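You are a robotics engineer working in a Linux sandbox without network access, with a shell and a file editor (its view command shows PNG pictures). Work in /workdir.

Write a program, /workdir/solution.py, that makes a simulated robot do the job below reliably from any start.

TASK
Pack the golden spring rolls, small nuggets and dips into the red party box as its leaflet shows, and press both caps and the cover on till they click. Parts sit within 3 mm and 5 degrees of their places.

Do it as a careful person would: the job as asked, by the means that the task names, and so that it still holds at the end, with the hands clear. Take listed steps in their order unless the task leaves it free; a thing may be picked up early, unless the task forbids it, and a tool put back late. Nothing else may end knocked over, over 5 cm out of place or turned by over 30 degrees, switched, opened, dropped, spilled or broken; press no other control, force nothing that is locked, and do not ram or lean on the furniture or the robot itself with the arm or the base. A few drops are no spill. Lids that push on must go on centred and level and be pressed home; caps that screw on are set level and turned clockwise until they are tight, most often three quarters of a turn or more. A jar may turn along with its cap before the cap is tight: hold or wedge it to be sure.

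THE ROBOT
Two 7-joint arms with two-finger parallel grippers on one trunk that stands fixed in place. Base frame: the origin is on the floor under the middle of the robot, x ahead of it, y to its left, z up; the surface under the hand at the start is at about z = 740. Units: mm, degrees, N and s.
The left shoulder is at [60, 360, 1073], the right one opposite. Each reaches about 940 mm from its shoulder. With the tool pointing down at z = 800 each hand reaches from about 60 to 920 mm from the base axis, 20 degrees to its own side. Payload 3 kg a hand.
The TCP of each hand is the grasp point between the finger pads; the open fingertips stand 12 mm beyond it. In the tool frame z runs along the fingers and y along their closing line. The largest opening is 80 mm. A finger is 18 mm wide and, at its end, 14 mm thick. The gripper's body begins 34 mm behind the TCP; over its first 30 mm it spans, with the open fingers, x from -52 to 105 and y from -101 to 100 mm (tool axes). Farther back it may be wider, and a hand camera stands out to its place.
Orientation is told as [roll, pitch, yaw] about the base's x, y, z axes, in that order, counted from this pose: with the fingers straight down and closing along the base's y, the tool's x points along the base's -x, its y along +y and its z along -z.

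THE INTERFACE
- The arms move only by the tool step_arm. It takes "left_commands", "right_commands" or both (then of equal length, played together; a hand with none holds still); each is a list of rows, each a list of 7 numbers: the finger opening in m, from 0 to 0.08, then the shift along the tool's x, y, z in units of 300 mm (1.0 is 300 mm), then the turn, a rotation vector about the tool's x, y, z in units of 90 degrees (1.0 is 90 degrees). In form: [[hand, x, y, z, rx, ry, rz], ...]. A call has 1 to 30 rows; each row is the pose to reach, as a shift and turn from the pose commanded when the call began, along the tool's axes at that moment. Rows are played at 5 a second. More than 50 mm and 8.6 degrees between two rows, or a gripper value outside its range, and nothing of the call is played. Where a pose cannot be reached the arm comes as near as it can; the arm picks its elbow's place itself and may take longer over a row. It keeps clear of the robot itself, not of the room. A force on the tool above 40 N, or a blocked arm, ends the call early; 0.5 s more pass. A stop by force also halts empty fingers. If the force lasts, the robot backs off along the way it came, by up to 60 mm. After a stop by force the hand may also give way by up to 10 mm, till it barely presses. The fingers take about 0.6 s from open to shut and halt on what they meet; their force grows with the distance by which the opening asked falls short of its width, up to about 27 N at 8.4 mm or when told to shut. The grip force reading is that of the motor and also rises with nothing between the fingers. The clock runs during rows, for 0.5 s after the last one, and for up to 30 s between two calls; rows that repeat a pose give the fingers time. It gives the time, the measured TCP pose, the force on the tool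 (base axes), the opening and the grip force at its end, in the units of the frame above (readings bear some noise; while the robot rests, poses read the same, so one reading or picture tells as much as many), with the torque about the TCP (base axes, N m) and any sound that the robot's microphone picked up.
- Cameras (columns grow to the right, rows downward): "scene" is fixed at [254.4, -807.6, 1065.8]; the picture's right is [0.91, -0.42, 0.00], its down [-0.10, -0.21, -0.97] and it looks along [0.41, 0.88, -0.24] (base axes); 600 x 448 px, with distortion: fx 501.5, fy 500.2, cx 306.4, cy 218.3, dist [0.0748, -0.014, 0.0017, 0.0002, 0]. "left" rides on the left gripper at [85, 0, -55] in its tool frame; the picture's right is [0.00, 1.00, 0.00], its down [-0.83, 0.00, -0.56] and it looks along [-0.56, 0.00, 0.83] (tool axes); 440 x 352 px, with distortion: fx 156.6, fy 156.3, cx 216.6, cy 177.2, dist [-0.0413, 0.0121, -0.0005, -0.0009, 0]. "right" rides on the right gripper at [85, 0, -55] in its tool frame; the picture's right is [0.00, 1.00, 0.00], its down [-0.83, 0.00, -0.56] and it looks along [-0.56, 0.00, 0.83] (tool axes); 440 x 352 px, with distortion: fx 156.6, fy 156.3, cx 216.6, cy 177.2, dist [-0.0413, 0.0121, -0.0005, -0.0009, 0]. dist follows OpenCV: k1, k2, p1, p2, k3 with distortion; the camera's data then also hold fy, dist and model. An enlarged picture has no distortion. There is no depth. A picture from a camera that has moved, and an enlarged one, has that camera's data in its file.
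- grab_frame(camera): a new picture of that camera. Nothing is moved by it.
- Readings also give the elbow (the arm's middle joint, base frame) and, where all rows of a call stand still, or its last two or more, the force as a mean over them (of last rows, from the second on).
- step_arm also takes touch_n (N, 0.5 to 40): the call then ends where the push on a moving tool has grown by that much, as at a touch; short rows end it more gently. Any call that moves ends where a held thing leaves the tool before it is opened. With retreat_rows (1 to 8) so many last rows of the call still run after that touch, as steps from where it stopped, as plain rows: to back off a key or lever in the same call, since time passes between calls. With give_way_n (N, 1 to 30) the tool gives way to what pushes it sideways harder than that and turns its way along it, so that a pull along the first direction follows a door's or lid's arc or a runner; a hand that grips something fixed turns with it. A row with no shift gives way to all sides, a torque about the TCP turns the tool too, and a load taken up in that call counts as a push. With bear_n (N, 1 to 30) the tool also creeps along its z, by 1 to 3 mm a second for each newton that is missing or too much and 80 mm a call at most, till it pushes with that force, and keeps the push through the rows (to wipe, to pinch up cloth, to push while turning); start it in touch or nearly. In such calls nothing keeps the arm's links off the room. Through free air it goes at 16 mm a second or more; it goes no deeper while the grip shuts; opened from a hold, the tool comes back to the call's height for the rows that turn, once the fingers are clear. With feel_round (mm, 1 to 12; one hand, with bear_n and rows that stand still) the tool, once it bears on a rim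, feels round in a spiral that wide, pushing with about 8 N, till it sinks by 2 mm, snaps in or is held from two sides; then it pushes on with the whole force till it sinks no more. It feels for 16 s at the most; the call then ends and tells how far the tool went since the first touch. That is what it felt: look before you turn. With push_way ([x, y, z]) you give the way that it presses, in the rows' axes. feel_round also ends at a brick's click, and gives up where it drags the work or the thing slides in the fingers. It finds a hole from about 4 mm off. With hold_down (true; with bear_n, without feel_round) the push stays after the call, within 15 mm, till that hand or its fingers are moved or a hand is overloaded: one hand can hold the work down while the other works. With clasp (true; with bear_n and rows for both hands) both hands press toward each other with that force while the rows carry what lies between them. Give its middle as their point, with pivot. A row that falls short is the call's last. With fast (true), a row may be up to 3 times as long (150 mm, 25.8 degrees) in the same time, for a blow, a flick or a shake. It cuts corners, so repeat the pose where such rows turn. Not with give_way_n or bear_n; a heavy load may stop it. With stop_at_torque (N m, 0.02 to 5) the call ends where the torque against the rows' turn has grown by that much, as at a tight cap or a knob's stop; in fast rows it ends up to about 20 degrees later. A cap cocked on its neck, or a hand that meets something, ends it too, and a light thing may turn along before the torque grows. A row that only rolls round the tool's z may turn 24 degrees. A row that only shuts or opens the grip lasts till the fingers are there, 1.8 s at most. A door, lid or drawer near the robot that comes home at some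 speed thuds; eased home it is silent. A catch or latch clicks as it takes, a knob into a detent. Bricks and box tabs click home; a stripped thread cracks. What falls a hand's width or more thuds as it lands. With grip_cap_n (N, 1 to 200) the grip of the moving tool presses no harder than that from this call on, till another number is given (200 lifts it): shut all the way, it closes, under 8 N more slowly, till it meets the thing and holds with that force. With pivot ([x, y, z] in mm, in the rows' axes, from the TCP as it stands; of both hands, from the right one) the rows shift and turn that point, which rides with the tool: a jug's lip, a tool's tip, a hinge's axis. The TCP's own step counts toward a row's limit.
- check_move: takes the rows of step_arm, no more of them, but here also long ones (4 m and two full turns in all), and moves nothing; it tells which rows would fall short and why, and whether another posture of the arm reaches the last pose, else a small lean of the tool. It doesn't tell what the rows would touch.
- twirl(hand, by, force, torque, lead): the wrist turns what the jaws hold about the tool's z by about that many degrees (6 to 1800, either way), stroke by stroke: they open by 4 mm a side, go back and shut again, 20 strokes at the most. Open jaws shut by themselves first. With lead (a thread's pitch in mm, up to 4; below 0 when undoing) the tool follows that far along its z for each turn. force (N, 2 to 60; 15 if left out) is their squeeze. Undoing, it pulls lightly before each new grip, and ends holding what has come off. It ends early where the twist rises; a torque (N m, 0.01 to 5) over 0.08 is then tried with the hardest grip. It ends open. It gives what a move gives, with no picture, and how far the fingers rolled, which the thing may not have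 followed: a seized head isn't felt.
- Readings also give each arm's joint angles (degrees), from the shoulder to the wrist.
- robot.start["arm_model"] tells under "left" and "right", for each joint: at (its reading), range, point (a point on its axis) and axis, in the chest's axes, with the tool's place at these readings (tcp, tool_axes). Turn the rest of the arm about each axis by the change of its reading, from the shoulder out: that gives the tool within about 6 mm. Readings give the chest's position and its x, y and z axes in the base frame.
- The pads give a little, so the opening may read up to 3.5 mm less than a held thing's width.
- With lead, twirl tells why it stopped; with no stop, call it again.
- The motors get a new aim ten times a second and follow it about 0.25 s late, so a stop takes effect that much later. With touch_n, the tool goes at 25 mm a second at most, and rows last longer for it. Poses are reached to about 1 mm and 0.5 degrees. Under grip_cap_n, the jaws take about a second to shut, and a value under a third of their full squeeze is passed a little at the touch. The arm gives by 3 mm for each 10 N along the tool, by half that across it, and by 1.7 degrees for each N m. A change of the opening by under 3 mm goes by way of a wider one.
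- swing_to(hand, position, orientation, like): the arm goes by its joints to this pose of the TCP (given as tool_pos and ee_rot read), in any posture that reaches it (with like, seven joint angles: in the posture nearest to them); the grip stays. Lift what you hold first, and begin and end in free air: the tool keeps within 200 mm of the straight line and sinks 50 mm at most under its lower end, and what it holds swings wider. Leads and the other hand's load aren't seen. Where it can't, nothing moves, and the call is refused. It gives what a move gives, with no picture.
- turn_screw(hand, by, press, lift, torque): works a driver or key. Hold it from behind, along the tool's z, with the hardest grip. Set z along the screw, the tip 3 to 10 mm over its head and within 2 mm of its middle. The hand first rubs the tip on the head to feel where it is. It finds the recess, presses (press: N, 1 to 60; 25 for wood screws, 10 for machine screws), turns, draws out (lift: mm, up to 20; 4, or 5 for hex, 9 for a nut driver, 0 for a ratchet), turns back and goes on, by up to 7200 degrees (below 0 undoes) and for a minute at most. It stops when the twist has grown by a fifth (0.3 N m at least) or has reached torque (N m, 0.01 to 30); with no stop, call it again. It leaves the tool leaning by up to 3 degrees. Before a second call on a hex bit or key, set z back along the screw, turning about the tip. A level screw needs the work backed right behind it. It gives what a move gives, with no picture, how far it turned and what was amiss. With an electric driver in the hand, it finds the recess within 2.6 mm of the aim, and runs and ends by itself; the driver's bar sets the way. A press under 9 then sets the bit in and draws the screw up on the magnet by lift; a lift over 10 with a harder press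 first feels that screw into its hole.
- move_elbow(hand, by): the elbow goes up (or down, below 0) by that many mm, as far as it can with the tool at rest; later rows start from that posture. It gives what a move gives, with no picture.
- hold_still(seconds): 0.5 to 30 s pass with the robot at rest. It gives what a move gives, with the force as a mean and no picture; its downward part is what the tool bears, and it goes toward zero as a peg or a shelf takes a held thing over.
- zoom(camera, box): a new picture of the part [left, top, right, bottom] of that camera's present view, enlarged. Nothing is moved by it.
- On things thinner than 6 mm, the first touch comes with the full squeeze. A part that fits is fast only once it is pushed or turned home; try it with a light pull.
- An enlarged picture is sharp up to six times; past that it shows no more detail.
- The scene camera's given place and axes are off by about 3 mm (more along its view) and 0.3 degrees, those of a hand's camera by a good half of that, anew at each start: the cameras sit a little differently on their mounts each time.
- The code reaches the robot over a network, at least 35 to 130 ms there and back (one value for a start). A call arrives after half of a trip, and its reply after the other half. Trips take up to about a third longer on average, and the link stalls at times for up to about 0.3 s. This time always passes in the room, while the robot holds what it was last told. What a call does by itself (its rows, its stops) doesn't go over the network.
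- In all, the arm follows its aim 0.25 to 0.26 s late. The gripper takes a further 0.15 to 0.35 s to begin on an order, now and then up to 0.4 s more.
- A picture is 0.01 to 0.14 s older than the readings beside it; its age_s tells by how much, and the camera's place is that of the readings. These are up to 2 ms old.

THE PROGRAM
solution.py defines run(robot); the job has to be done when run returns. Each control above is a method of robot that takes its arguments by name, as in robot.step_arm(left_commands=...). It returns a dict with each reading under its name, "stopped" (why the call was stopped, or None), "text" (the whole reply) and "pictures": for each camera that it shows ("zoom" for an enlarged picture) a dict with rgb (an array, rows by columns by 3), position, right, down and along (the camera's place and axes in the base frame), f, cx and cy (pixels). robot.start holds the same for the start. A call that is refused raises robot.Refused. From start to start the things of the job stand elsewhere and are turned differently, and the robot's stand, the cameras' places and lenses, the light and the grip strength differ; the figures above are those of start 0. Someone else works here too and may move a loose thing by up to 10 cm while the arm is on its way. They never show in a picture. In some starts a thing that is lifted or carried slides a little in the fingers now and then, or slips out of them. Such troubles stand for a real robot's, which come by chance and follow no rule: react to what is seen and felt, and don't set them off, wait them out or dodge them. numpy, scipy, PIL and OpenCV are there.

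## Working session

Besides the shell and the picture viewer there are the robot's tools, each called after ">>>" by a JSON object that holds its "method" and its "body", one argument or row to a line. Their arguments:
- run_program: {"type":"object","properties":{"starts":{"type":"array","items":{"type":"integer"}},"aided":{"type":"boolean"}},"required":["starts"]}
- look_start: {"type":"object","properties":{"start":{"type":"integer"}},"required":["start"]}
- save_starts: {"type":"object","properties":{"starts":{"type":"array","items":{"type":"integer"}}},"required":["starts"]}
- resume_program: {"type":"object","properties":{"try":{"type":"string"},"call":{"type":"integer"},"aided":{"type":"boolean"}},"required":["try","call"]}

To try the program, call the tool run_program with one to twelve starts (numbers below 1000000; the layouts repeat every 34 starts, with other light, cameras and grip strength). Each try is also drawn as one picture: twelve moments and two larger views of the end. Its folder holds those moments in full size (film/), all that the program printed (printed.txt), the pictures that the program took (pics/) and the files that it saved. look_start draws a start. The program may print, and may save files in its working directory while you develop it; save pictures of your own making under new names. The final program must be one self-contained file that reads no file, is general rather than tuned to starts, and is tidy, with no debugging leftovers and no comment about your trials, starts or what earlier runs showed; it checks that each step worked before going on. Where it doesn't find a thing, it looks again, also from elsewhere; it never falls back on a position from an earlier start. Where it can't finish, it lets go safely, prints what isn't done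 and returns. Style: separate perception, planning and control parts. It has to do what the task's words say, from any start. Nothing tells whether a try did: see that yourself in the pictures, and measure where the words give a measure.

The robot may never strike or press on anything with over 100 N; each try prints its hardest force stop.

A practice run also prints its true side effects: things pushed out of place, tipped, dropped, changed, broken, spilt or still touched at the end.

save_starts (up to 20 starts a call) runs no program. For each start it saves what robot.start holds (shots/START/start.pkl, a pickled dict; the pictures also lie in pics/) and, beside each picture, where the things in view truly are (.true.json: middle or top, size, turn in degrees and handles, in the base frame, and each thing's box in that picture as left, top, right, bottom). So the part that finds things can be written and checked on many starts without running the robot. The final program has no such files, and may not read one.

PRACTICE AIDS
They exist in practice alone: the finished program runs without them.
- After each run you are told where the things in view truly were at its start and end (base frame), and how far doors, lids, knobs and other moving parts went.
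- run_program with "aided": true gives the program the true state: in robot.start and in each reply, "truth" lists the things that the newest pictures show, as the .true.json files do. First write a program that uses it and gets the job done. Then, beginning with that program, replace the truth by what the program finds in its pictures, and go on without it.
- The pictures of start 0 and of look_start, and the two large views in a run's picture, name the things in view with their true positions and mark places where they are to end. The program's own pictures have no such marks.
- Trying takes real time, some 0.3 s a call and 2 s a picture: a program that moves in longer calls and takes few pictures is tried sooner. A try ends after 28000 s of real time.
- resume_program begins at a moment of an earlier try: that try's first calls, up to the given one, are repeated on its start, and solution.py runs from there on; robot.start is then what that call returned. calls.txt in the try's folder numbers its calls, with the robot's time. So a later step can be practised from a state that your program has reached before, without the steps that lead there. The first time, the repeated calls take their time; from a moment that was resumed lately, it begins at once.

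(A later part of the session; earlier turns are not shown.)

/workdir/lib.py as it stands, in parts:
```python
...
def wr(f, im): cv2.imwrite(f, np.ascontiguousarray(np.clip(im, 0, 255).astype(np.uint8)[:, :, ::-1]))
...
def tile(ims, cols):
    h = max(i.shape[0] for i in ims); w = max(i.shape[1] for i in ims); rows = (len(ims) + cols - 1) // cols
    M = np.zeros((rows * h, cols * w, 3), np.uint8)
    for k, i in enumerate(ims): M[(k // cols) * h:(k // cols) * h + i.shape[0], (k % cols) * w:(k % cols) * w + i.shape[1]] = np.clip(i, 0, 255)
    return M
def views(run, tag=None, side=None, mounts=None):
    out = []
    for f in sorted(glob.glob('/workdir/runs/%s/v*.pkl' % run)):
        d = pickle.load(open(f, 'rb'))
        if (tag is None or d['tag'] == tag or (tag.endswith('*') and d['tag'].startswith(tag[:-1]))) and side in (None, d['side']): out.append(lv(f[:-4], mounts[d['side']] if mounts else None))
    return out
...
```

```bash
cd /workdir && f() { sed 's/  */ /g' | cut -c1-${1:-150}; }; echo "#216"; sed -n '/== cap/,$p' runs/053_start216/log.txt | grep -vE "descend|over z|TOUCH|drag" | f | head -42; echo "#218"; sed -n '/== nugget/,$p' runs/053_start218/log.txt | grep -E "==|TEST|fallen|truth|RESCUE|FAILED|CHECK|40 N|CAUGHT|plan|LOST" | f 130 | head -48
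```

```text
#216
[711 1400] == cap (116.9, 42.5, 30, 146, 0.0)
[711 1400] sightings cap [(1.0, 890.5, -266.0), (1.0, 889.0, -129.5)]
[715 1412] close cap v137 0.99 [ 889. -266.7 738.2 -0. ] 1.00 0 T?
[715 1412] plan None
[715 1412] draw right [ 866.8 -269.2 763.2 -173.6] [ 839.9 -272.2 763.2 -173.6] 66.28031835123147
[725 1439] ROLL BACK [-19. 0.1 -18.4 0.3 -0.3 -0.2] [0.1 0.1 4.2]
[730 1449] around cap [[861.4, -270.2]]
[732 1451] close cap v139 1.00 [ 862. -270.5 738.4 -0. ] 1.00 0 T?
[732 1451] plan None
[732 1451] fetch right [ 862. -270.5 738.4 -170. ] [ 622.8 -227.4 744. -170. ] [ 0. 0. 19. 0. 30. 0.]
[735 1459] over v140 [ 861.5 -270.5 740. -0. ] 0.98 T? alone 1.00 [ 0.5 -0. 0. -0. ]
[742 1472] gap 55.3 [-0.2 0.3 0.7]
[752 1488] let go 59.3 [-1. 0.8 -0.5]
[757 1499] around cap [[624.7, -227.8]]
[759 1501] close cap v142 1.00 [ 624.8 -228. 742.1 -0. ] 1.00 0 T?
[759 1501] plan ('right', array([ 624.8, -228. , 758.1, 20. ]), array([639.1, 4. , 786. , 63.5]))
[761 1503] over v143 [ 625.4 -227.8 740. -0. ] 0.66 T? alone 1.00 [ 2.1 0.7 0. -0. ]
[767 1516] gap 56.0 [ 0. -0.2 -0.5]
[771 1527] TEST DROP row 4 of 7 [116.5 41.1 119.5 146.1]
[771 1527] LOST 0.2 [637.7 4.3 859.5 63.6]
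[771 1527] PUT FAILED False [637.7 4.3 859.5 63.6]
[773 1530] box v144 [ 0.3 -0.4 0. -0.1] 1.00 1.00 [0.9 0.7 0.5] T[-0. -0.3 0. 0.6] t0
[774 1530] CHECK v145 [1.5 1.7 0. 0. ] 0.06 0 T?
[778 1541] box v146 [-0.1 -0.2 0. 0.1] 0.95 0.95 [0.8 0.5 0.4] T[ 0. -0.1 0. 0.5] t0
[779 1541] CHECK v147 [-0.6 1.5 0. -0. ] 0.10 0 T?
[783 1551] box v148 [-0.4 0.3 0. -0.1] 1.00 1.00 [0.9 0.8 0.5] T[ 0.4 -0.4 0. 0.6] t0
[784 1551] CHECK v149 [ 0.2 -0.6 0. -0. ] 0.10 0 T?
[786 1555] around cap [[633.1, -87.0]]
[796 1574] fallen v151 [632.1 -86.9 740.5 0. ] [ -2.2 -0.8 100. ] 0.96 [0.9 1.1 1.9 3.7 5.2 0. ] False
[796 1574] fallen v151 [632.1 -86.9 740.5 0. ] [ -2.2 -0.8 100. ] 0.96 [0.9 1.1 1.9 3.7 5.2 0. ] False
[796 1574] truth []
[798 1577] close cap v154 1.00 [632.2 -86.8 739.4 -0. ] 0.93 0 T?
[798 1577] plan ('right', array([632.2, -86.8, 755.4, 30. ]), array([638.6, 4. , 786. , 63.4]))
[800 1580] over v155 [632.2 -86.8 740. -0. ] 0.93 T? alone 0.93 [-0. 0. 0. -0.]
[803 1586] PICK FAILED [ -0.7 -1.3 -21.2 -0. -0.2 -0.1] [-0.3 -1.7 0. ]
[807 1591] around cap [[632.7, -86.3]]
[813 1598] fallen v157 [632.2 -86.6 739.6 0. ] [ -2.1 0.6 100. ] 0.92 [0.9 0.9 1.7 5.4 6.4 0. ] False
[813 1598] fallen v157 [632.2 -86.6 739.6 -0. ] [ -2.1 0.6 100. ] 0.92 [0.9 0.9 1.7 5.4 6.4 0. ] False
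[813 1598] fallen v157 [632.2 -86.6 739.6 0.4] [ -2.1 0.6 100. ] 0.92 [0.9 0.9 1.7 5.4 6.4 0. ] False
[813 1598] truth []
[815 1601] close cap v160 1.00 [632.2 -87. 739.5 -0. ] 0.93 0 T?
[815 1601] plan ('right', array([632.2, -87. , 755.5, 60. ]), array([638.6, 4. , 786. , 63.4]))
#218
[396 734] == nugget (-2.6, 56.7, 4, 90, 37)
[400 747] plan ('right', array([ 706.9, -237.4, 763.2, 8.9]), array([626. , 96.2, 763.5, 6.7]))
[412 772] TEST DROP row 7 of 10 [ -5.4 57.2 121.2 89.8]
[412 772] LOST 0.2 [626.1 99.1 861.2 6.5]
[412 772] PUT FAILED False [626.1 99.1 861.2 6.5]
[417 781] CHECK v085 [ -3.1 -6.4 0. -22.3] 0.23 0 T[ 3.1 -41.6 3.5 52.3] t165
[420 786] CHECK v087 [-5.7 1.1 0. -0.3] 0.17 0 T[ 3.5 -42. 3.5 52.3] t165
[423 792] CHECK v089 [-3.1 -6.6 0. -7.3] 0.19 0 T[ 3.4 -41.8 3.5 52.4] t165
[431 804] fallen v091 [637.3 58.7 749.7 55.6] [44.2 -2. 89.7] 0.76 [1.5 0.6 1.6 0. 4.9 4.3] True
[431 804] fallen v091 [498.7 193.5 758.8 -87.7] [28.9 -0.5 95.7] 0.57 [2.4 2. 3.8 0. 9.1 6.7] True
[431 804] fallen v091 [502.9 148.3 754.3 -96.1] [-3.2 1.4 99.9] 0.57 [ 4.3 1.6 3.4 0. 22. 11.3] True
[431 804] fallen v091 [636.1 58.8 749.9 75.7] [ 35.2 -10.5 93. ] 0.76 [1.5 0.6 1.5 0. 5.6 5.5] True
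[431 804] fallen v091 [497. 196.4 755.7 -85.4] [ 2.8 -0.4 100. ] 0.58 [ 3.5 1.7 3.2 0. 16.2 9.5] True
[431 804] fallen v091 [502.9 148.2 754.2 -96.1] [-3.1 1.8 99.9] 0.56 [ 4.3 1.6 3.4 0. 22. 11.3] True
[431 804] fallen v091 [634.1 59.3 748.5 60.1] [29.3 29.3 91. ] 0.70 [1.1 1.1 1.9 0. 5.8 5.2] True
[431 804] truth [([634.0, 55.0, 758.0], 59.0, 165)]
[431 804] RESCUE right nugget [632.1 51.8 767.2 55.6]
[440 848] PICK FAILED [-17.3 -1.9 -35.2 0. 0. 0.2] [0.1 0.3 0.4]
[454 873] fallen v095 [636.2 58.6 749. 72.7] [ 34.9 -10.3 93.2] 0.72 [1.5 0.6 1.5 0. 6.9 5.7] True
[454 873] fallen v095 [497.6 194.8 758.1 -80.3] [29.1 -2.9 95.6] 0.57 [3.5 1.8 3.4 0. 8.2 7.8] True
[454 873] fallen v095 [636. 59. 748.9 73. ] [39.5 -8.4 91.5] 0.73 [1.5 0.6 1.7 0. 6.7 5.3] True
[454 873] fallen v095 [497.7 196.5 756.8 -89. ] [-24.5 1. 97. ] 0.56 [ 3.5 1.8 3.4 0. 18.8 11.5] True
[454 873] fallen v095 [497.4 196.2 757. -88.2] [-23.4 -2. 97.2] 0.55 [ 3.8 1.7 3.3 0. 19.3 11. ] True
[454 873] truth [([634.0, 55.0, 758.0], 59.0, 165)]
[466 922] plan ('right', array([ 709.2, -173.3, 763.2, -9.4]), array([625.9, 96.1, 763.5, 6.6]))
[490 963] CHECK v105 [1.4 1.6 0. 0. ] 0.88 1 T[ 2.2 1.7 -0.5 1.3] t0
[508 1001] CHECK v107 [-0.7 -0.5 0. 1. ] 0.82 1 T[-0.2 -0.9 -0.5 1.3] t0
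[508 1001] == nugget (52.6, 56.7, 4, 90, 37)
[512 1013] plan ('right', array([ 704.4, -301.3, 763. , -6. ]), array([632.6, 41.1, 763.5, 6.7]))
[547 1064] CHECK v112 [ 4.9 -24. 0. -13.2] 0.50 1 T[ 2.5 16.3 4.5 46.3] t162
[550 1078] ! ['stopped in row 19 (right hand): the force on the tool passed its limit at 40 N (the readings are from after the sto
[557 1090] CHECK v114 [-3.6 -4.5 0. -2.8] 0.49 0 T[ 2.7 16.7 4.5 45.4] t162
[560 1095] CHECK v116 [ -5.5 -4.4 0. -24.9] 0.52 0 T[ 3. 17. 4.5 45.4] t162
[565 1106] CHECK v118 [ 4.2 17.6 0. 41. ] 0.62 1 T[ 2.9 17.2 4.5 45.5] t162
[581 1143] CHECK v120 [-5.8 -5.9 0. -7.2] 0.48 0 T[ 4. 14.3 3.5 27.7] t163
[584 1148] CHECK v122 [ -5.1 -3.8 0. -21.7] 0.47 0 T[ 4.2 14.3 3.5 27.7] t163
[589 1159] CHECK v124 [ 4.6 13.7 0. 16. ] 0.59 1 T[ 4.4 14.5 3.5 27.8] t163
[605 1196] CHECK v126 [-4.1 1.2 0. 6.8] 0.47 0 T[ 2.5 14.1 3.5 19.9] t163
[608 1200] CHECK v128 [-2.9 -6.3 0. 10.1] 0.48 0 T[ 3.1 14.3 3.5 19.9] t163
[613 1212] CHECK v130 [ -5.3 -2.9 0. -22.3] 0.53 1 T[ 2.8 14.6 3.5 20. ] t163
[627 1243] CHECK v132 [-4.8 -4.6 0. 8.6] 0.49 0 T[ 2.3 14.2 3.5 19.9] t163
[630 1248] CHECK v134 [ -5.3 -3.1 0. -22.2] 0.49 0 T[ 2.9 14.1 3.5 19.9] t163
[635 1260] CHECK v136 [ 3.4 13.7 0. 7.3] 0.58 1 T[ 2.6 14.4 3.5 19.9] t163
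[648 1293] CHECK v138 [-5.1 6.8 0. 12. ] 0.42 0 T[ 0.8 12.8 3.5 14.2] t163
[651 1298] CHECK v140 [-4.9 6.4 0. 12.3] 0.46 0 T[ 1.2 12.8 3.5 14.1] t163
[656 1309] CHECK v142 [ 1.4 13. 0. 1.8] 0.60 1 T[ 1.2 13.5 3.5 14.3] t163
[668 1335] fallen v144 [632.9 49.7 747.7 34.9] [35.5 -5. 93.3] 0.61 [1.6 0.7 1.7 0. 8.2 6.4] True
[668 1335] fallen v144 [624. 90.6 743.1 9.1] [ -0.9 0.6 100. ] 0.82 [1.6 0.6 1.5 0. 9.6 4.8] False
```

```bash
cd /workdir && python3 - <<'EOF'
from lib import *
ims=[]
for s in (204,207,216,217,218,219):
    vs=views('053_start%d'%s,'fallen')
    v=vs[-3] if s!=218 else vs[3]
    im=cv2.resize(v.raw[40:300,60:380],None,fx=1.8,fy=1.8,interpolation=cv2.INTER_CUBIC); cv2.putText(im,'%d %s'%(s,v.name[-4:]),(5,440),0,0.6,(255,255,0),2); ims.append(im)
wr('o.png',tile(ims,3))
EOF
```

```text
(no output)
```

View /workdir/o.png

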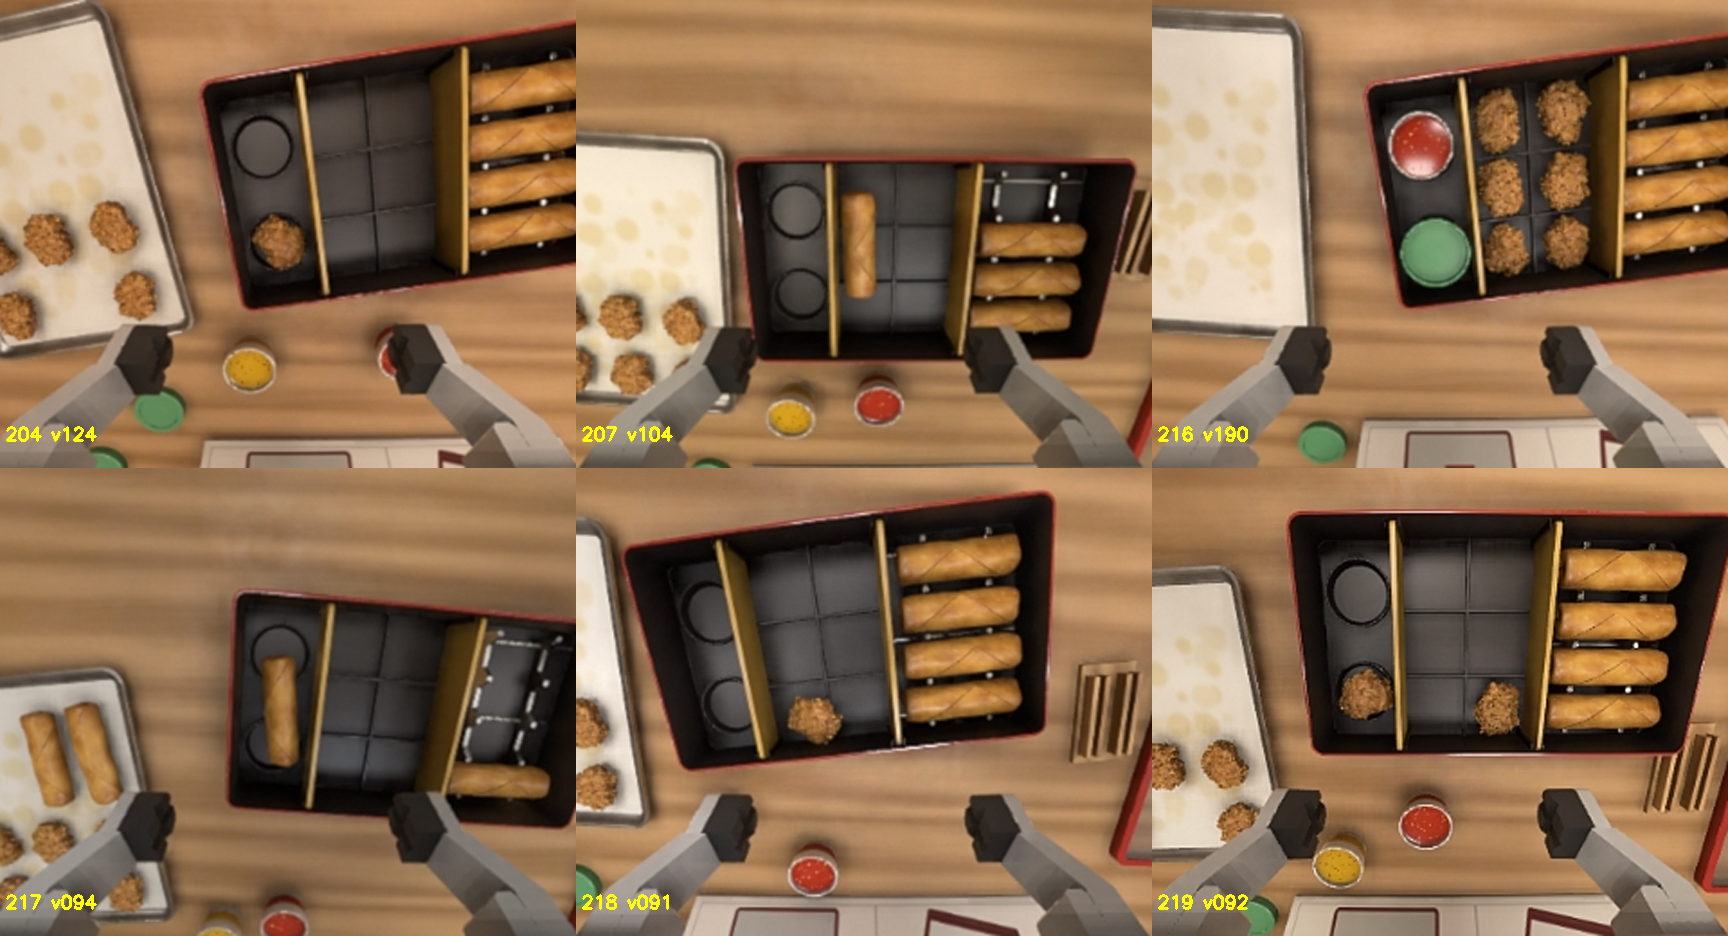

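```bash
cd /workdir && ls && wc -l src/*.py && cat mk.sh && ls runs 2>/dev/null | tail -5; ls -d */ | head -30
```

```text
__pycache__
ba.py
base.py
cams.npy
chk.sh
dl.sh
ed.py
ik.py
leaf.py
lib.py
mk.sh
mont.py
mounts.pkl
o.png
pics
runs
shots
solution.py
src
src_v1
src_v2
src_v3
src_v4
src_v4pre
src_v5
start0
stat.py
swiv.py
t10.py
t11.py
t12.py
t13.py
t14.py
t15.py
t16.py
t17.py
t18.py
t19.py
t2.py
t20.py
t21.py
t22.py
t23.py
t24.py
t25.py
t26.py
t27.py
t28.py
t29.py
t3.py
t30.py
t31.py
t4.py
t5.py
t6.py
t7.py
t8.py
t9.py
t_cal.py
tools.py
viz
    79 src/a_head.py
   288 src/b_view.py
   250 src/c_parts.py
    35 src/col1.py
    46 src/dev.py
   228 src/e_plan.py
    73 src/exp1.py
    44 src/exp2.py
    18 src/exp3.py
   150 src/f_hand.py
   241 src/g_scout.py
   315 src/h_pack.py
     1 src/x_cfg.py
    28 src/x_drop.py
    14 src/x_drop2.py
    25 src/x_drop3.py
    25 src/x_drop4.py
    24 src/x_drop5.py
    26 src/x_grip.py
    19 src/x_open.py
    12 src/x_res.py
    22 src/x_roll.py
  1963 total
#!/bin/bash
# ./mk.sh          final build;   ./mk.sh dev [more]   with the development hooks
cd /workdir
if [ $# = 0 ]; then cat src/[a-h]_*.py | grep -v '# DEV$' > solution.py
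else cat src/[a-h]_*.py > solution.py; for f in "$@"; do cat src/$f.py >> solution.py; done; fi
python3 -m py_compile solution.py
053_start207
053_start216
053_start217
053_start218
053_start219
__pycache__/
pics/
runs/
shots/
src/
src_v1/
src_v2/
src_v3/
src_v4/
src_v4pre/
src_v5/
start0/
viz/
```

```bash
cd /workdir && cat src/a_head.py src/b_view.py
```

```text
"""Packs the party box as its leaflet shows: dividers, rack, rolls, nuggets, dips, caps, cover.

Lengths are in mm, angles in degrees, forces in N. Poses are 4 x 4 matrices in the base frame.
"""
from collections import namedtuple
from functools import partial
from itertools import product

import cv2
import numpy as np
from scipy.ndimage import map_coordinates
from scipy.spatial.transform import Rotation

# =====================================================================================
# Geometry
# =====================================================================================

TABLE = 740.0
TIP = 12.0  # the fingertips stand this far beyond the TCP


def pose(x=0.0, y=0.0, z=0.0, yaw=0.0):
    c, s = np.cos(np.radians(yaw)), np.sin(np.radians(yaw))
    return np.array([[c, -s, 0, x], [s, c, 0, y], [0, 0, 1, z], [0, 0, 0, 1.0]])


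def twist(step):
    """Pose from a shift and a rotation vector."""
    out = np.eye(4)
    out[:3, :3] = cv2.Rodrigues(np.radians(np.asarray(step[3:6], float)))[0]
    out[:3, 3] = step[:3]
    return out


def untwist(T):
    return np.r_[T[:3, 3], Rotation.from_matrix(T[:3, :3]).as_rotvec(degrees=True)]


inv = np.linalg.inv
DOWN = np.diag([-1.0, 1.0, -1.0, 1.0])  # the tool's axes when the fingers point down


def tool_at(x, y, z, yaw=0.0, pitch=0.0, roll=0.0):
    """Tool pose with the fingers down; at yaw 0 the camera is on the robot's side."""
    return pose(x, y, z, yaw) @ twist([0, 0, 0, 0, pitch, 0]) @ twist([0, 0, 0, roll, 0, 0]) @ DOWN


def apply(T, points):
    return np.asarray(points, float) @ T[:3, :3].T + T[:3, 3]


def wrap(angle, period=360.0):
    return (angle + period / 2) % period - period / 2


def yaw_of(T):
    """Heading of a part, taken from its y axis; it holds for a tool pointing down, too."""
    return float(np.degrees(np.arctan2(-T[0, 1], T[1, 1])))


def shifted(T, dx=0.0, dy=0.0, dz=0.0):
    return pose(dx, dy, dz) @ T


def at_height(T, z):
    return shifted(T, dz=z - T[2, 3])


def raised(T, z):
    return at_height(T, max(T[2, 3], z))


def apart(a, b):
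    """Level distance between two poses."""
    return float(np.hypot(*(a[:2, 3] - b[:2, 3])))


def unit(v):
    return v / (np.linalg.norm(v, axis=-1, keepdims=True) + 1e-12)


# =====================================================================================
# Perception: pictures, search and edge fitting
# =====================================================================================

MOUNT = np.array([[0, -0.8272, -0.5619, 85], [1, 0, 0, 0], [0, -0.5619, 0.8272, -55], [0, 0, 0, 1.0]])
BLACK_LEVEL = 14.0  # with this added, ratios of sRGB values do not depend on the exposure


def ramp(value, zero, one):
    return np.clip((value - zero) / (one - zero), 0, 1)


# Channels of the balanced colours r, g, b, in which the table's wood reads 1 : 0.77 : 0.55.
BRIGHTNESS = {
    "red": lambda r, g, b: r,
    "green": lambda r, g, b: g,
    "blue": lambda r, g, b: b,
    "warm": lambda r, g, b: 1.5 * (r - 1.2 * b),
    "leafy": lambda r, g, b: 2 * (g - r),
    "ruddy": lambda r, g, b: r - 2 * g + b,
}
# Channels of u = log(r / g), v = log(g / b) and the log brightness, all counted from the wood's.
HUES = {
    "gilt": lambda u, v, light: 2 * (v - 2 * u) + light,
    "pale": lambda u, v, light: -2 * (u + v),
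    "is black": lambda u, v, light: ramp(v, -0.06, -0.16) * ramp(light, 0.0, -0.3),
    "is red": lambda u, v, light: ramp(u - 0.5 * v, 0.1, 0.3),
    "is gold": lambda u, v, light: ramp(v - 2 * u + 0.3 * np.maximum(light, 0), 0.08, 0.22) * ramp(u, -0.25, -0.15),
    "is steel": lambda u, v, light: ramp(u + v, -0.06, -0.25),
    "is food": lambda u, v, light: ramp(u + v, 0.1, 0.24) * ramp(u - v, 0.15, 0.0) * ramp(v - 4 * u, 0.5, 0.3),
    "is mustard": lambda u, v, light: ramp(v, 0.3, 0.55) * ramp(u, 0.25, 0.12),
    "is chili": lambda u, v, light: ramp(u, 0.25, 0.5),
    "is green": lambda u, v, light: ramp(u, -0.33, -0.48),
}


class View:
    """A picture of a hand camera with the tool pose at which it was taken."""

    def __init__(self, picture, tool, mount, gap, balance):
        self.rgb = (np.asarray(picture["rgb"], np.float32) + BLACK_LEVEL) * balance
        self.f = np.array([picture["f"], picture.get("fy", picture["f"])])
        self.centre = np.array([picture["cx"], picture["cy"]]) - 0.5
        self.dist = picture.get("dist")
        self.tool, self.gap = tool, gap
        self.set_mount(mount)
        self.channels = {}

    def set_mount(self, mount):
        self.camera = self.tool @ mount
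        self.eye = self.camera[:3, 3]

    def project(self, points, camera=None):
        camera = self.camera if camera is None else camera
        local = (np.asarray(points, float) - camera[:3, 3]) @ camera[:3, :3]
        depth = np.maximum(local[..., 2], 1e-3)
        x, y = np.clip(local[..., 0] / depth, -3, 3), np.clip(local[..., 1] / depth, -3, 3)
        if self.dist is not None:
            k1, k2, p1, p2, k3 = self.dist
            r2 = x * x + y * y
            gain = 1 + r2 * (k1 + r2 * (k2 + r2 * k3))
            x, y = (x * gain + 2 * p1 * x * y + p2 * (r2 + 2 * x * x),
                    y * gain + p1 * (r2 + 2 * y * y) + 2 * p2 * x * y)
        return np.stack([x, y], -1) * self.f + self.centre

    def scale(self, points):
        """Pixels per mm at these points."""
        return self.f[0] / np.maximum((points - self.eye) @ self.camera[:3, 2], 20)

    def channel(self, name):
        if name not in self.channels:
            r, g, b = cv2.split(cv2.GaussianBlur(self.rgb, (0, 0), 0.6))
            if name in BRIGHTNESS:
                self.channels[name] = BRIGHTNESS[name](r, g, b)
            else:
                u, v = np.log(r / g / 1.3), np.log(g / b / 1.4)
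                wood = (abs(u) < 0.06) & (abs(v) < 0.1)
                level = np.median(g[wood]) if wood.mean() > 0.05 else 170.0
                self.channels[name] = (100 * HUES[name](u, v, np.log(g / level))).astype(np.float32)
        return self.channels[name]

    def sample(self, name, uv):
        return map_coordinates(self.channel(name), [uv[..., 1], uv[..., 0]], order=1, mode="nearest")

    def sees(self, points):
        """Which points lie in the picture and are not hidden by the hand's own body or fingers."""
        uv = self.project(points)
        height, width = self.rgb.shape[:2]
        inside = (uv > 2).all(-1) & (uv[..., 0] < width - 3) & (uv[..., 1] < height - 3)
        to_tool = inv(self.tool)
        eye = apply(to_tool, self.eye)
        ray = apply(to_tool, points) - eye
        inside &= ray[..., 2] > -0.27 * ray[..., 0]
        for face in (12.0, 0.0, -12.0):
            share = (face - eye[0]) / np.minimum(ray[..., 0], -1e-6)
            side = abs(eye[1] + share * ray[..., 1]) - self.gap / 2
            z = eye[2] + share * ray[..., 2]
            thick = np.interp(z, [-22, -5, 0], [28, 18, 16.5])
            hollow = np.interp(z, [-22, -7, -6], [8, 5, -1.5])
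            inside &= ~((share < 1) & (z < TIP + 1.5) & (side > hollow) & (side < thick))
        return inside


def white_balance(view):
    """Gains that take a camera's colour cast out: the commonest hue on the table is that of its wood."""
    table = np.stack(np.meshgrid(np.arange(340, 900, 5), np.arange(-500, 600, 5), TABLE), -1).reshape(-1, 3)
    column, row = np.rint(view.project(table[view.sees(table)])).astype(int).T
    colours = cv2.blur(view.rgb, (3, 3))[row, column]
    hues = np.log(colours[:, :2] / colours[:, 1:])
    wood = np.median(hues, 0)
    for width in (0.15, 0.1, 0.06, 0.06):
        wood = np.median(hues[np.linalg.norm(hues - wood, axis=1) < width], 0)
    return np.array([1.3 / np.exp(wood[0]), 1, np.exp(wood[1]) / 1.4], np.float32)


Sighting = namedtuple("Sighting", "score pose")


def colour_map(views, colour, ground):
    """How much of a colour lies at each ground point, each taken from the nearest view that shows it."""
    value, nearest = np.zeros(ground.shape[:2], np.float32), np.full(ground.shape[:2], np.inf)
    for view in views:
        distance = np.where(view.sees(ground), np.linalg.norm(ground - view.eye, axis=-1), np.inf)
        better = distance < nearest
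        value[better], nearest[better] = view.sample(colour, view.project(ground[better])) / 100, distance[better]
    return value


def search(views, part, height, middle, span, count=1):
    """Likely poses of a part standing at a height within a window, by its colour and shape; the best first."""
    grain, radius = part.grain, part.size[0] / 2 + 14
    steps = [np.arange(m - s - radius, m + s + radius, grain) for m, s in zip(middle, span)]
    ground = np.stack([*np.meshgrid(*steps), np.full((len(steps[1]), len(steps[0])), height + part.face)], -1)
    colour = colour_map(views, part.colour, ground)
    side = np.arange(-int(radius / grain), int(radius / grain) + 1) * grain
    x, y = np.meshgrid(side, side)
    best, turn = np.zeros(colour.shape), np.zeros(colour.shape)
    for yaw in np.arange(-90, 90, np.degrees(1.5 * grain / radius)) if part.period else [0.0]:
        c, s = np.cos(np.radians(yaw)), np.sin(np.radians(yaw))
        on, off = (test(abs(c * x + s * y), abs(c * y - s * x)) for test in (part.on, part.off))
        score = cv2.filter2D(colour, -1, (on / on.sum() - off / off.sum()).astype(np.float32))
        turn[score > best] = yaw
        best = np.maximum(best, score)
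    best[(abs(ground[..., :2] - middle) > span).any(-1)] = 0
    found = []
    while len(found) < count and best.max() > part.likeness:
        k = np.unravel_index(best.argmax(), best.shape)
        found.append(Sighting(best[k], pose(*ground[k][:2], height, turn[k])))
        local = abs(apply(inv(found[-1].pose), ground))
        best[(local[..., 0] < part.size[0] * 0.7) & (local[..., 1] < max(part.size[1] * 0.8, 14))] = 0
    return found


def search_in_space(views, part, start, spread):
    """The pose, free in all six ways, at which a flat part covers most of its colour in several views.

    Random poses are drawn about a start, then again and again, ever more narrowly, about the best of them.
    """
    x, y = np.meshgrid(*(np.linspace(-side / 2, side / 2, 14) for side in part.size[:2]))
    face = np.stack([x, y, 0 * x + part.face], -1).reshape(-1, 3)
    random = np.random.default_rng(0)
    for width in np.geomspace(1, 0.04, 30):
        steps = random.normal(0, width * np.array(spread), (150, 6))
        poses = np.stack([start @ twist(step) for step in steps])
        world, score = np.stack([apply(T, face) for T in poses]), 0
        for view in views:
            shown = abs((unit(view.eye - poses[:, :3, 3]) * poses[:, :3, 2]).sum(1))
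            score += shown * (view.sample(part.colour, view.project(world)).mean(1) - 50)
        start = start @ twist(steps[score.argsort()[-8:]].mean(0))
    return start


# Points on a part's edge, the edge's direction there, and the side on which a channel is higher.
Edge = namedtuple("Edge", "points along high channel")
Fit = namedtuple("Fit", "pose support spread")


def edge_in(view, edge, T):
    """The points of an edge that show: in the part, in pixels, and with their normals in the picture."""
    world = apply(T, edge.points)
    keep = view.sees(world)
    world = world[keep]
    uv = view.project(world)
    along = unit(view.project(world + 0.3 * edge.along[keep] @ T[:3, :3].T) - uv)
    normal = np.stack([along[:, 1], -along[:, 0]], 1)
    across = ((view.project(world + 0.3 * edge.high[keep] @ T[:3, :3].T) - uv) * normal).sum(1)
    return edge.points[keep], uv, normal * np.where(across < 0, -1, 1)[:, None]


def find_edge(view, edge, T, reach):
    """Searches across a projected edge; gives the points that show, their pixels, normals and strength."""
    points, uv, normal = edge_in(view, edge, T)
    scale = view.scale(apply(T, points))
    span = np.maximum(reach * scale, 1.5)
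    steps = np.arange(-span.max(initial=2) - 2, span.max(initial=2) + 2.01, 0.5)
    profile = view.sample(edge.channel, uv[:, None] + steps[None, :, None] * normal[:, None])
    slope, steps = profile[:, 2:] - profile[:, :-2], steps[1:-1]
    nearness = np.where(abs(steps) <= span[:, None], 1 - 0.4 * (steps / span[:, None]) ** 2, 0)
    best = (slope * nearness).argmax(1)
    strength = slope[np.arange(len(best)), best]
    weight = np.clip(slope - 0.6 * strength[:, None], 0, None) * (abs(steps - steps[best][:, None]) < 2.1)
    offset = (weight * steps).sum(1) / (weight.sum(1) + 1e-9)
    return points, uv + offset[:, None] * normal, normal / scale[:, None], strength


def find_edges(view, edges, T, reach):
    """Clear edge points of a part in one view, and the number of points that were looked for."""
    found = [find_edge(view, edge, T, reach) for edge in edges]
    clear = [f[3] > max(3.0, 0.25 * np.percentile(f[3], 75)) if len(f[3]) else np.zeros(0, bool) for f in found]
    points, pixels, normals = (np.concatenate([f[k][c] for f, c in zip(found, clear)]) for k in range(3))
    return points, pixels, normals, sum(len(c) for c in clear)


def scan(view, edges, start, span, step=1.5):
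    """Tries a grid of poses about a start, within a span for each freedom; gives the one that suits the edges best."""
    lever = max(np.linalg.norm(edge.points[:, :2], axis=1).max(initial=1) for edge in edges)
    steps = [step] * 3 + [np.degrees(step / lever)] * 3
    axes = [np.linspace(-s, s, 2 * int(np.ceil(s / d)) + 1) for s, d in zip(span, steps)]
    shifts, turns = (np.stack(np.meshgrid(*a), -1).reshape(-1, 3) for a in (axes[:3], axes[3:]))
    score = np.zeros((len(turns), len(shifts)))
    blur = max(0.4 * step * view.scale(start[:3, 3]), 0.5)
    slopes = {name: np.stack(np.gradient(cv2.GaussianBlur(view.channel(name), (0, 0), blur))[::-1], -1) * blur
              for name in {edge.channel for edge in edges}}
    limit = np.array(view.rgb.shape[1::-1]) - 1
    for edge in edges:
        points, _, normal = edge_in(view, edge, start)
        for k, turn in enumerate(turns):
            moved = apply(twist([0, 0, 0, *turn]), points) + shifts[:, None]
            uv = np.clip(np.rint(view.project(apply(start, moved))), 0, limit).astype(int)
            slope = slopes[edge.channel][uv[..., 1], uv[..., 0]]
            score[k] += ((slope * normal).sum(-1) / (np.linalg.norm(slope, axis=-1) + 10)).sum(1)
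    k, j = np.unravel_index(score.argmax(), score.shape)
    return np.r_[shifts[j], turns[k]]


def solve(residuals, x, sigma, scale):
    """Robust Gauss-Newton with a prior of the given widths about zero; gives x and its uncertainty."""
    x, free = x.copy(), np.flatnonzero(sigma)
    prior = (0.6 / sigma[free]) ** 2
    for _ in range(5):
        r = residuals(x)
        J = np.stack([(residuals(x + 0.02 * np.eye(len(x))[k]) - r) / 0.02 for k in free], 1)
        weighted = J / (1 + (r / scale) ** 2)[:, None]
        H = weighted.T @ J + np.diag(prior)
        x[free] -= np.linalg.solve(H, weighted.T @ r + prior * x[free])
    spread = np.zeros(len(x))
    spread[free] = 0.6 * np.sqrt(np.diag(inv(H)))
    return x, spread


def fit_edges(views, edges_of, start, sigma, span=None, tolerance=0.8):
    """Moves a model, within the freedoms that sigma leaves, onto the edges in the pictures."""
    x, sigma = np.zeros(6), np.array(sigma, float)
    if span is not None:
        x = scan(views[0], edges_of(apply(inv(start), views[0].eye)), start, span)
    for reach in (2.5, 2.0, 1.5):
        T = start @ twist(x)
        found = [find_edges(view, edges_of(apply(inv(T), view.eye)), T, reach * tolerance / 0.8) for view in views]

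        def residuals(x):
            T = start @ twist(x)
            return np.concatenate([((view.project(apply(T, points)) - pixels) * normals).sum(1)
                                   for view, (points, pixels, normals, _) in zip(views, found)])

        x, spread = solve(residuals, x, sigma, 0.4 * reach * tolerance)
    support = (abs(residuals(x)) < tolerance).sum() / max(sum(f[3] for f in found), 20)
    return Fit(start @ twist(x), support, spread)


def calibrate(views, box):
    """Finds how a camera sits on its hand, from views of the box taken at different headings."""
    x = np.zeros(12)
    sigma = np.array([20, 20, 0.1, 0, 0, 10, 2, 2, 4, 0.25, 0.25, 0.25])
    for reach in (9, 5, 2.5, 1.5):
        for view in views:
            view.set_mount(MOUNT @ twist(x[6:]))
        found = [find_edges(view, box_edges(None), box @ twist(x), reach) for view in views]

        def residuals(x):
            T, mount = box @ twist(x), MOUNT @ twist(x[6:])
            return np.concatenate([((view.project(apply(T, points), view.tool @ mount) - pixels) * normals).sum(1)
                                   for view, (points, pixels, normals, _) in zip(views, found)])

        x, spread = solve(residuals, x, sigma, max(0.25 * reach, 0.4))
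    support = (abs(residuals(x)) < 0.8).sum() / max(sum(f[3] for f in found), 20)
    return MOUNT @ twist(x[6:]), Fit(box @ twist(x), support, spread[:6])
```

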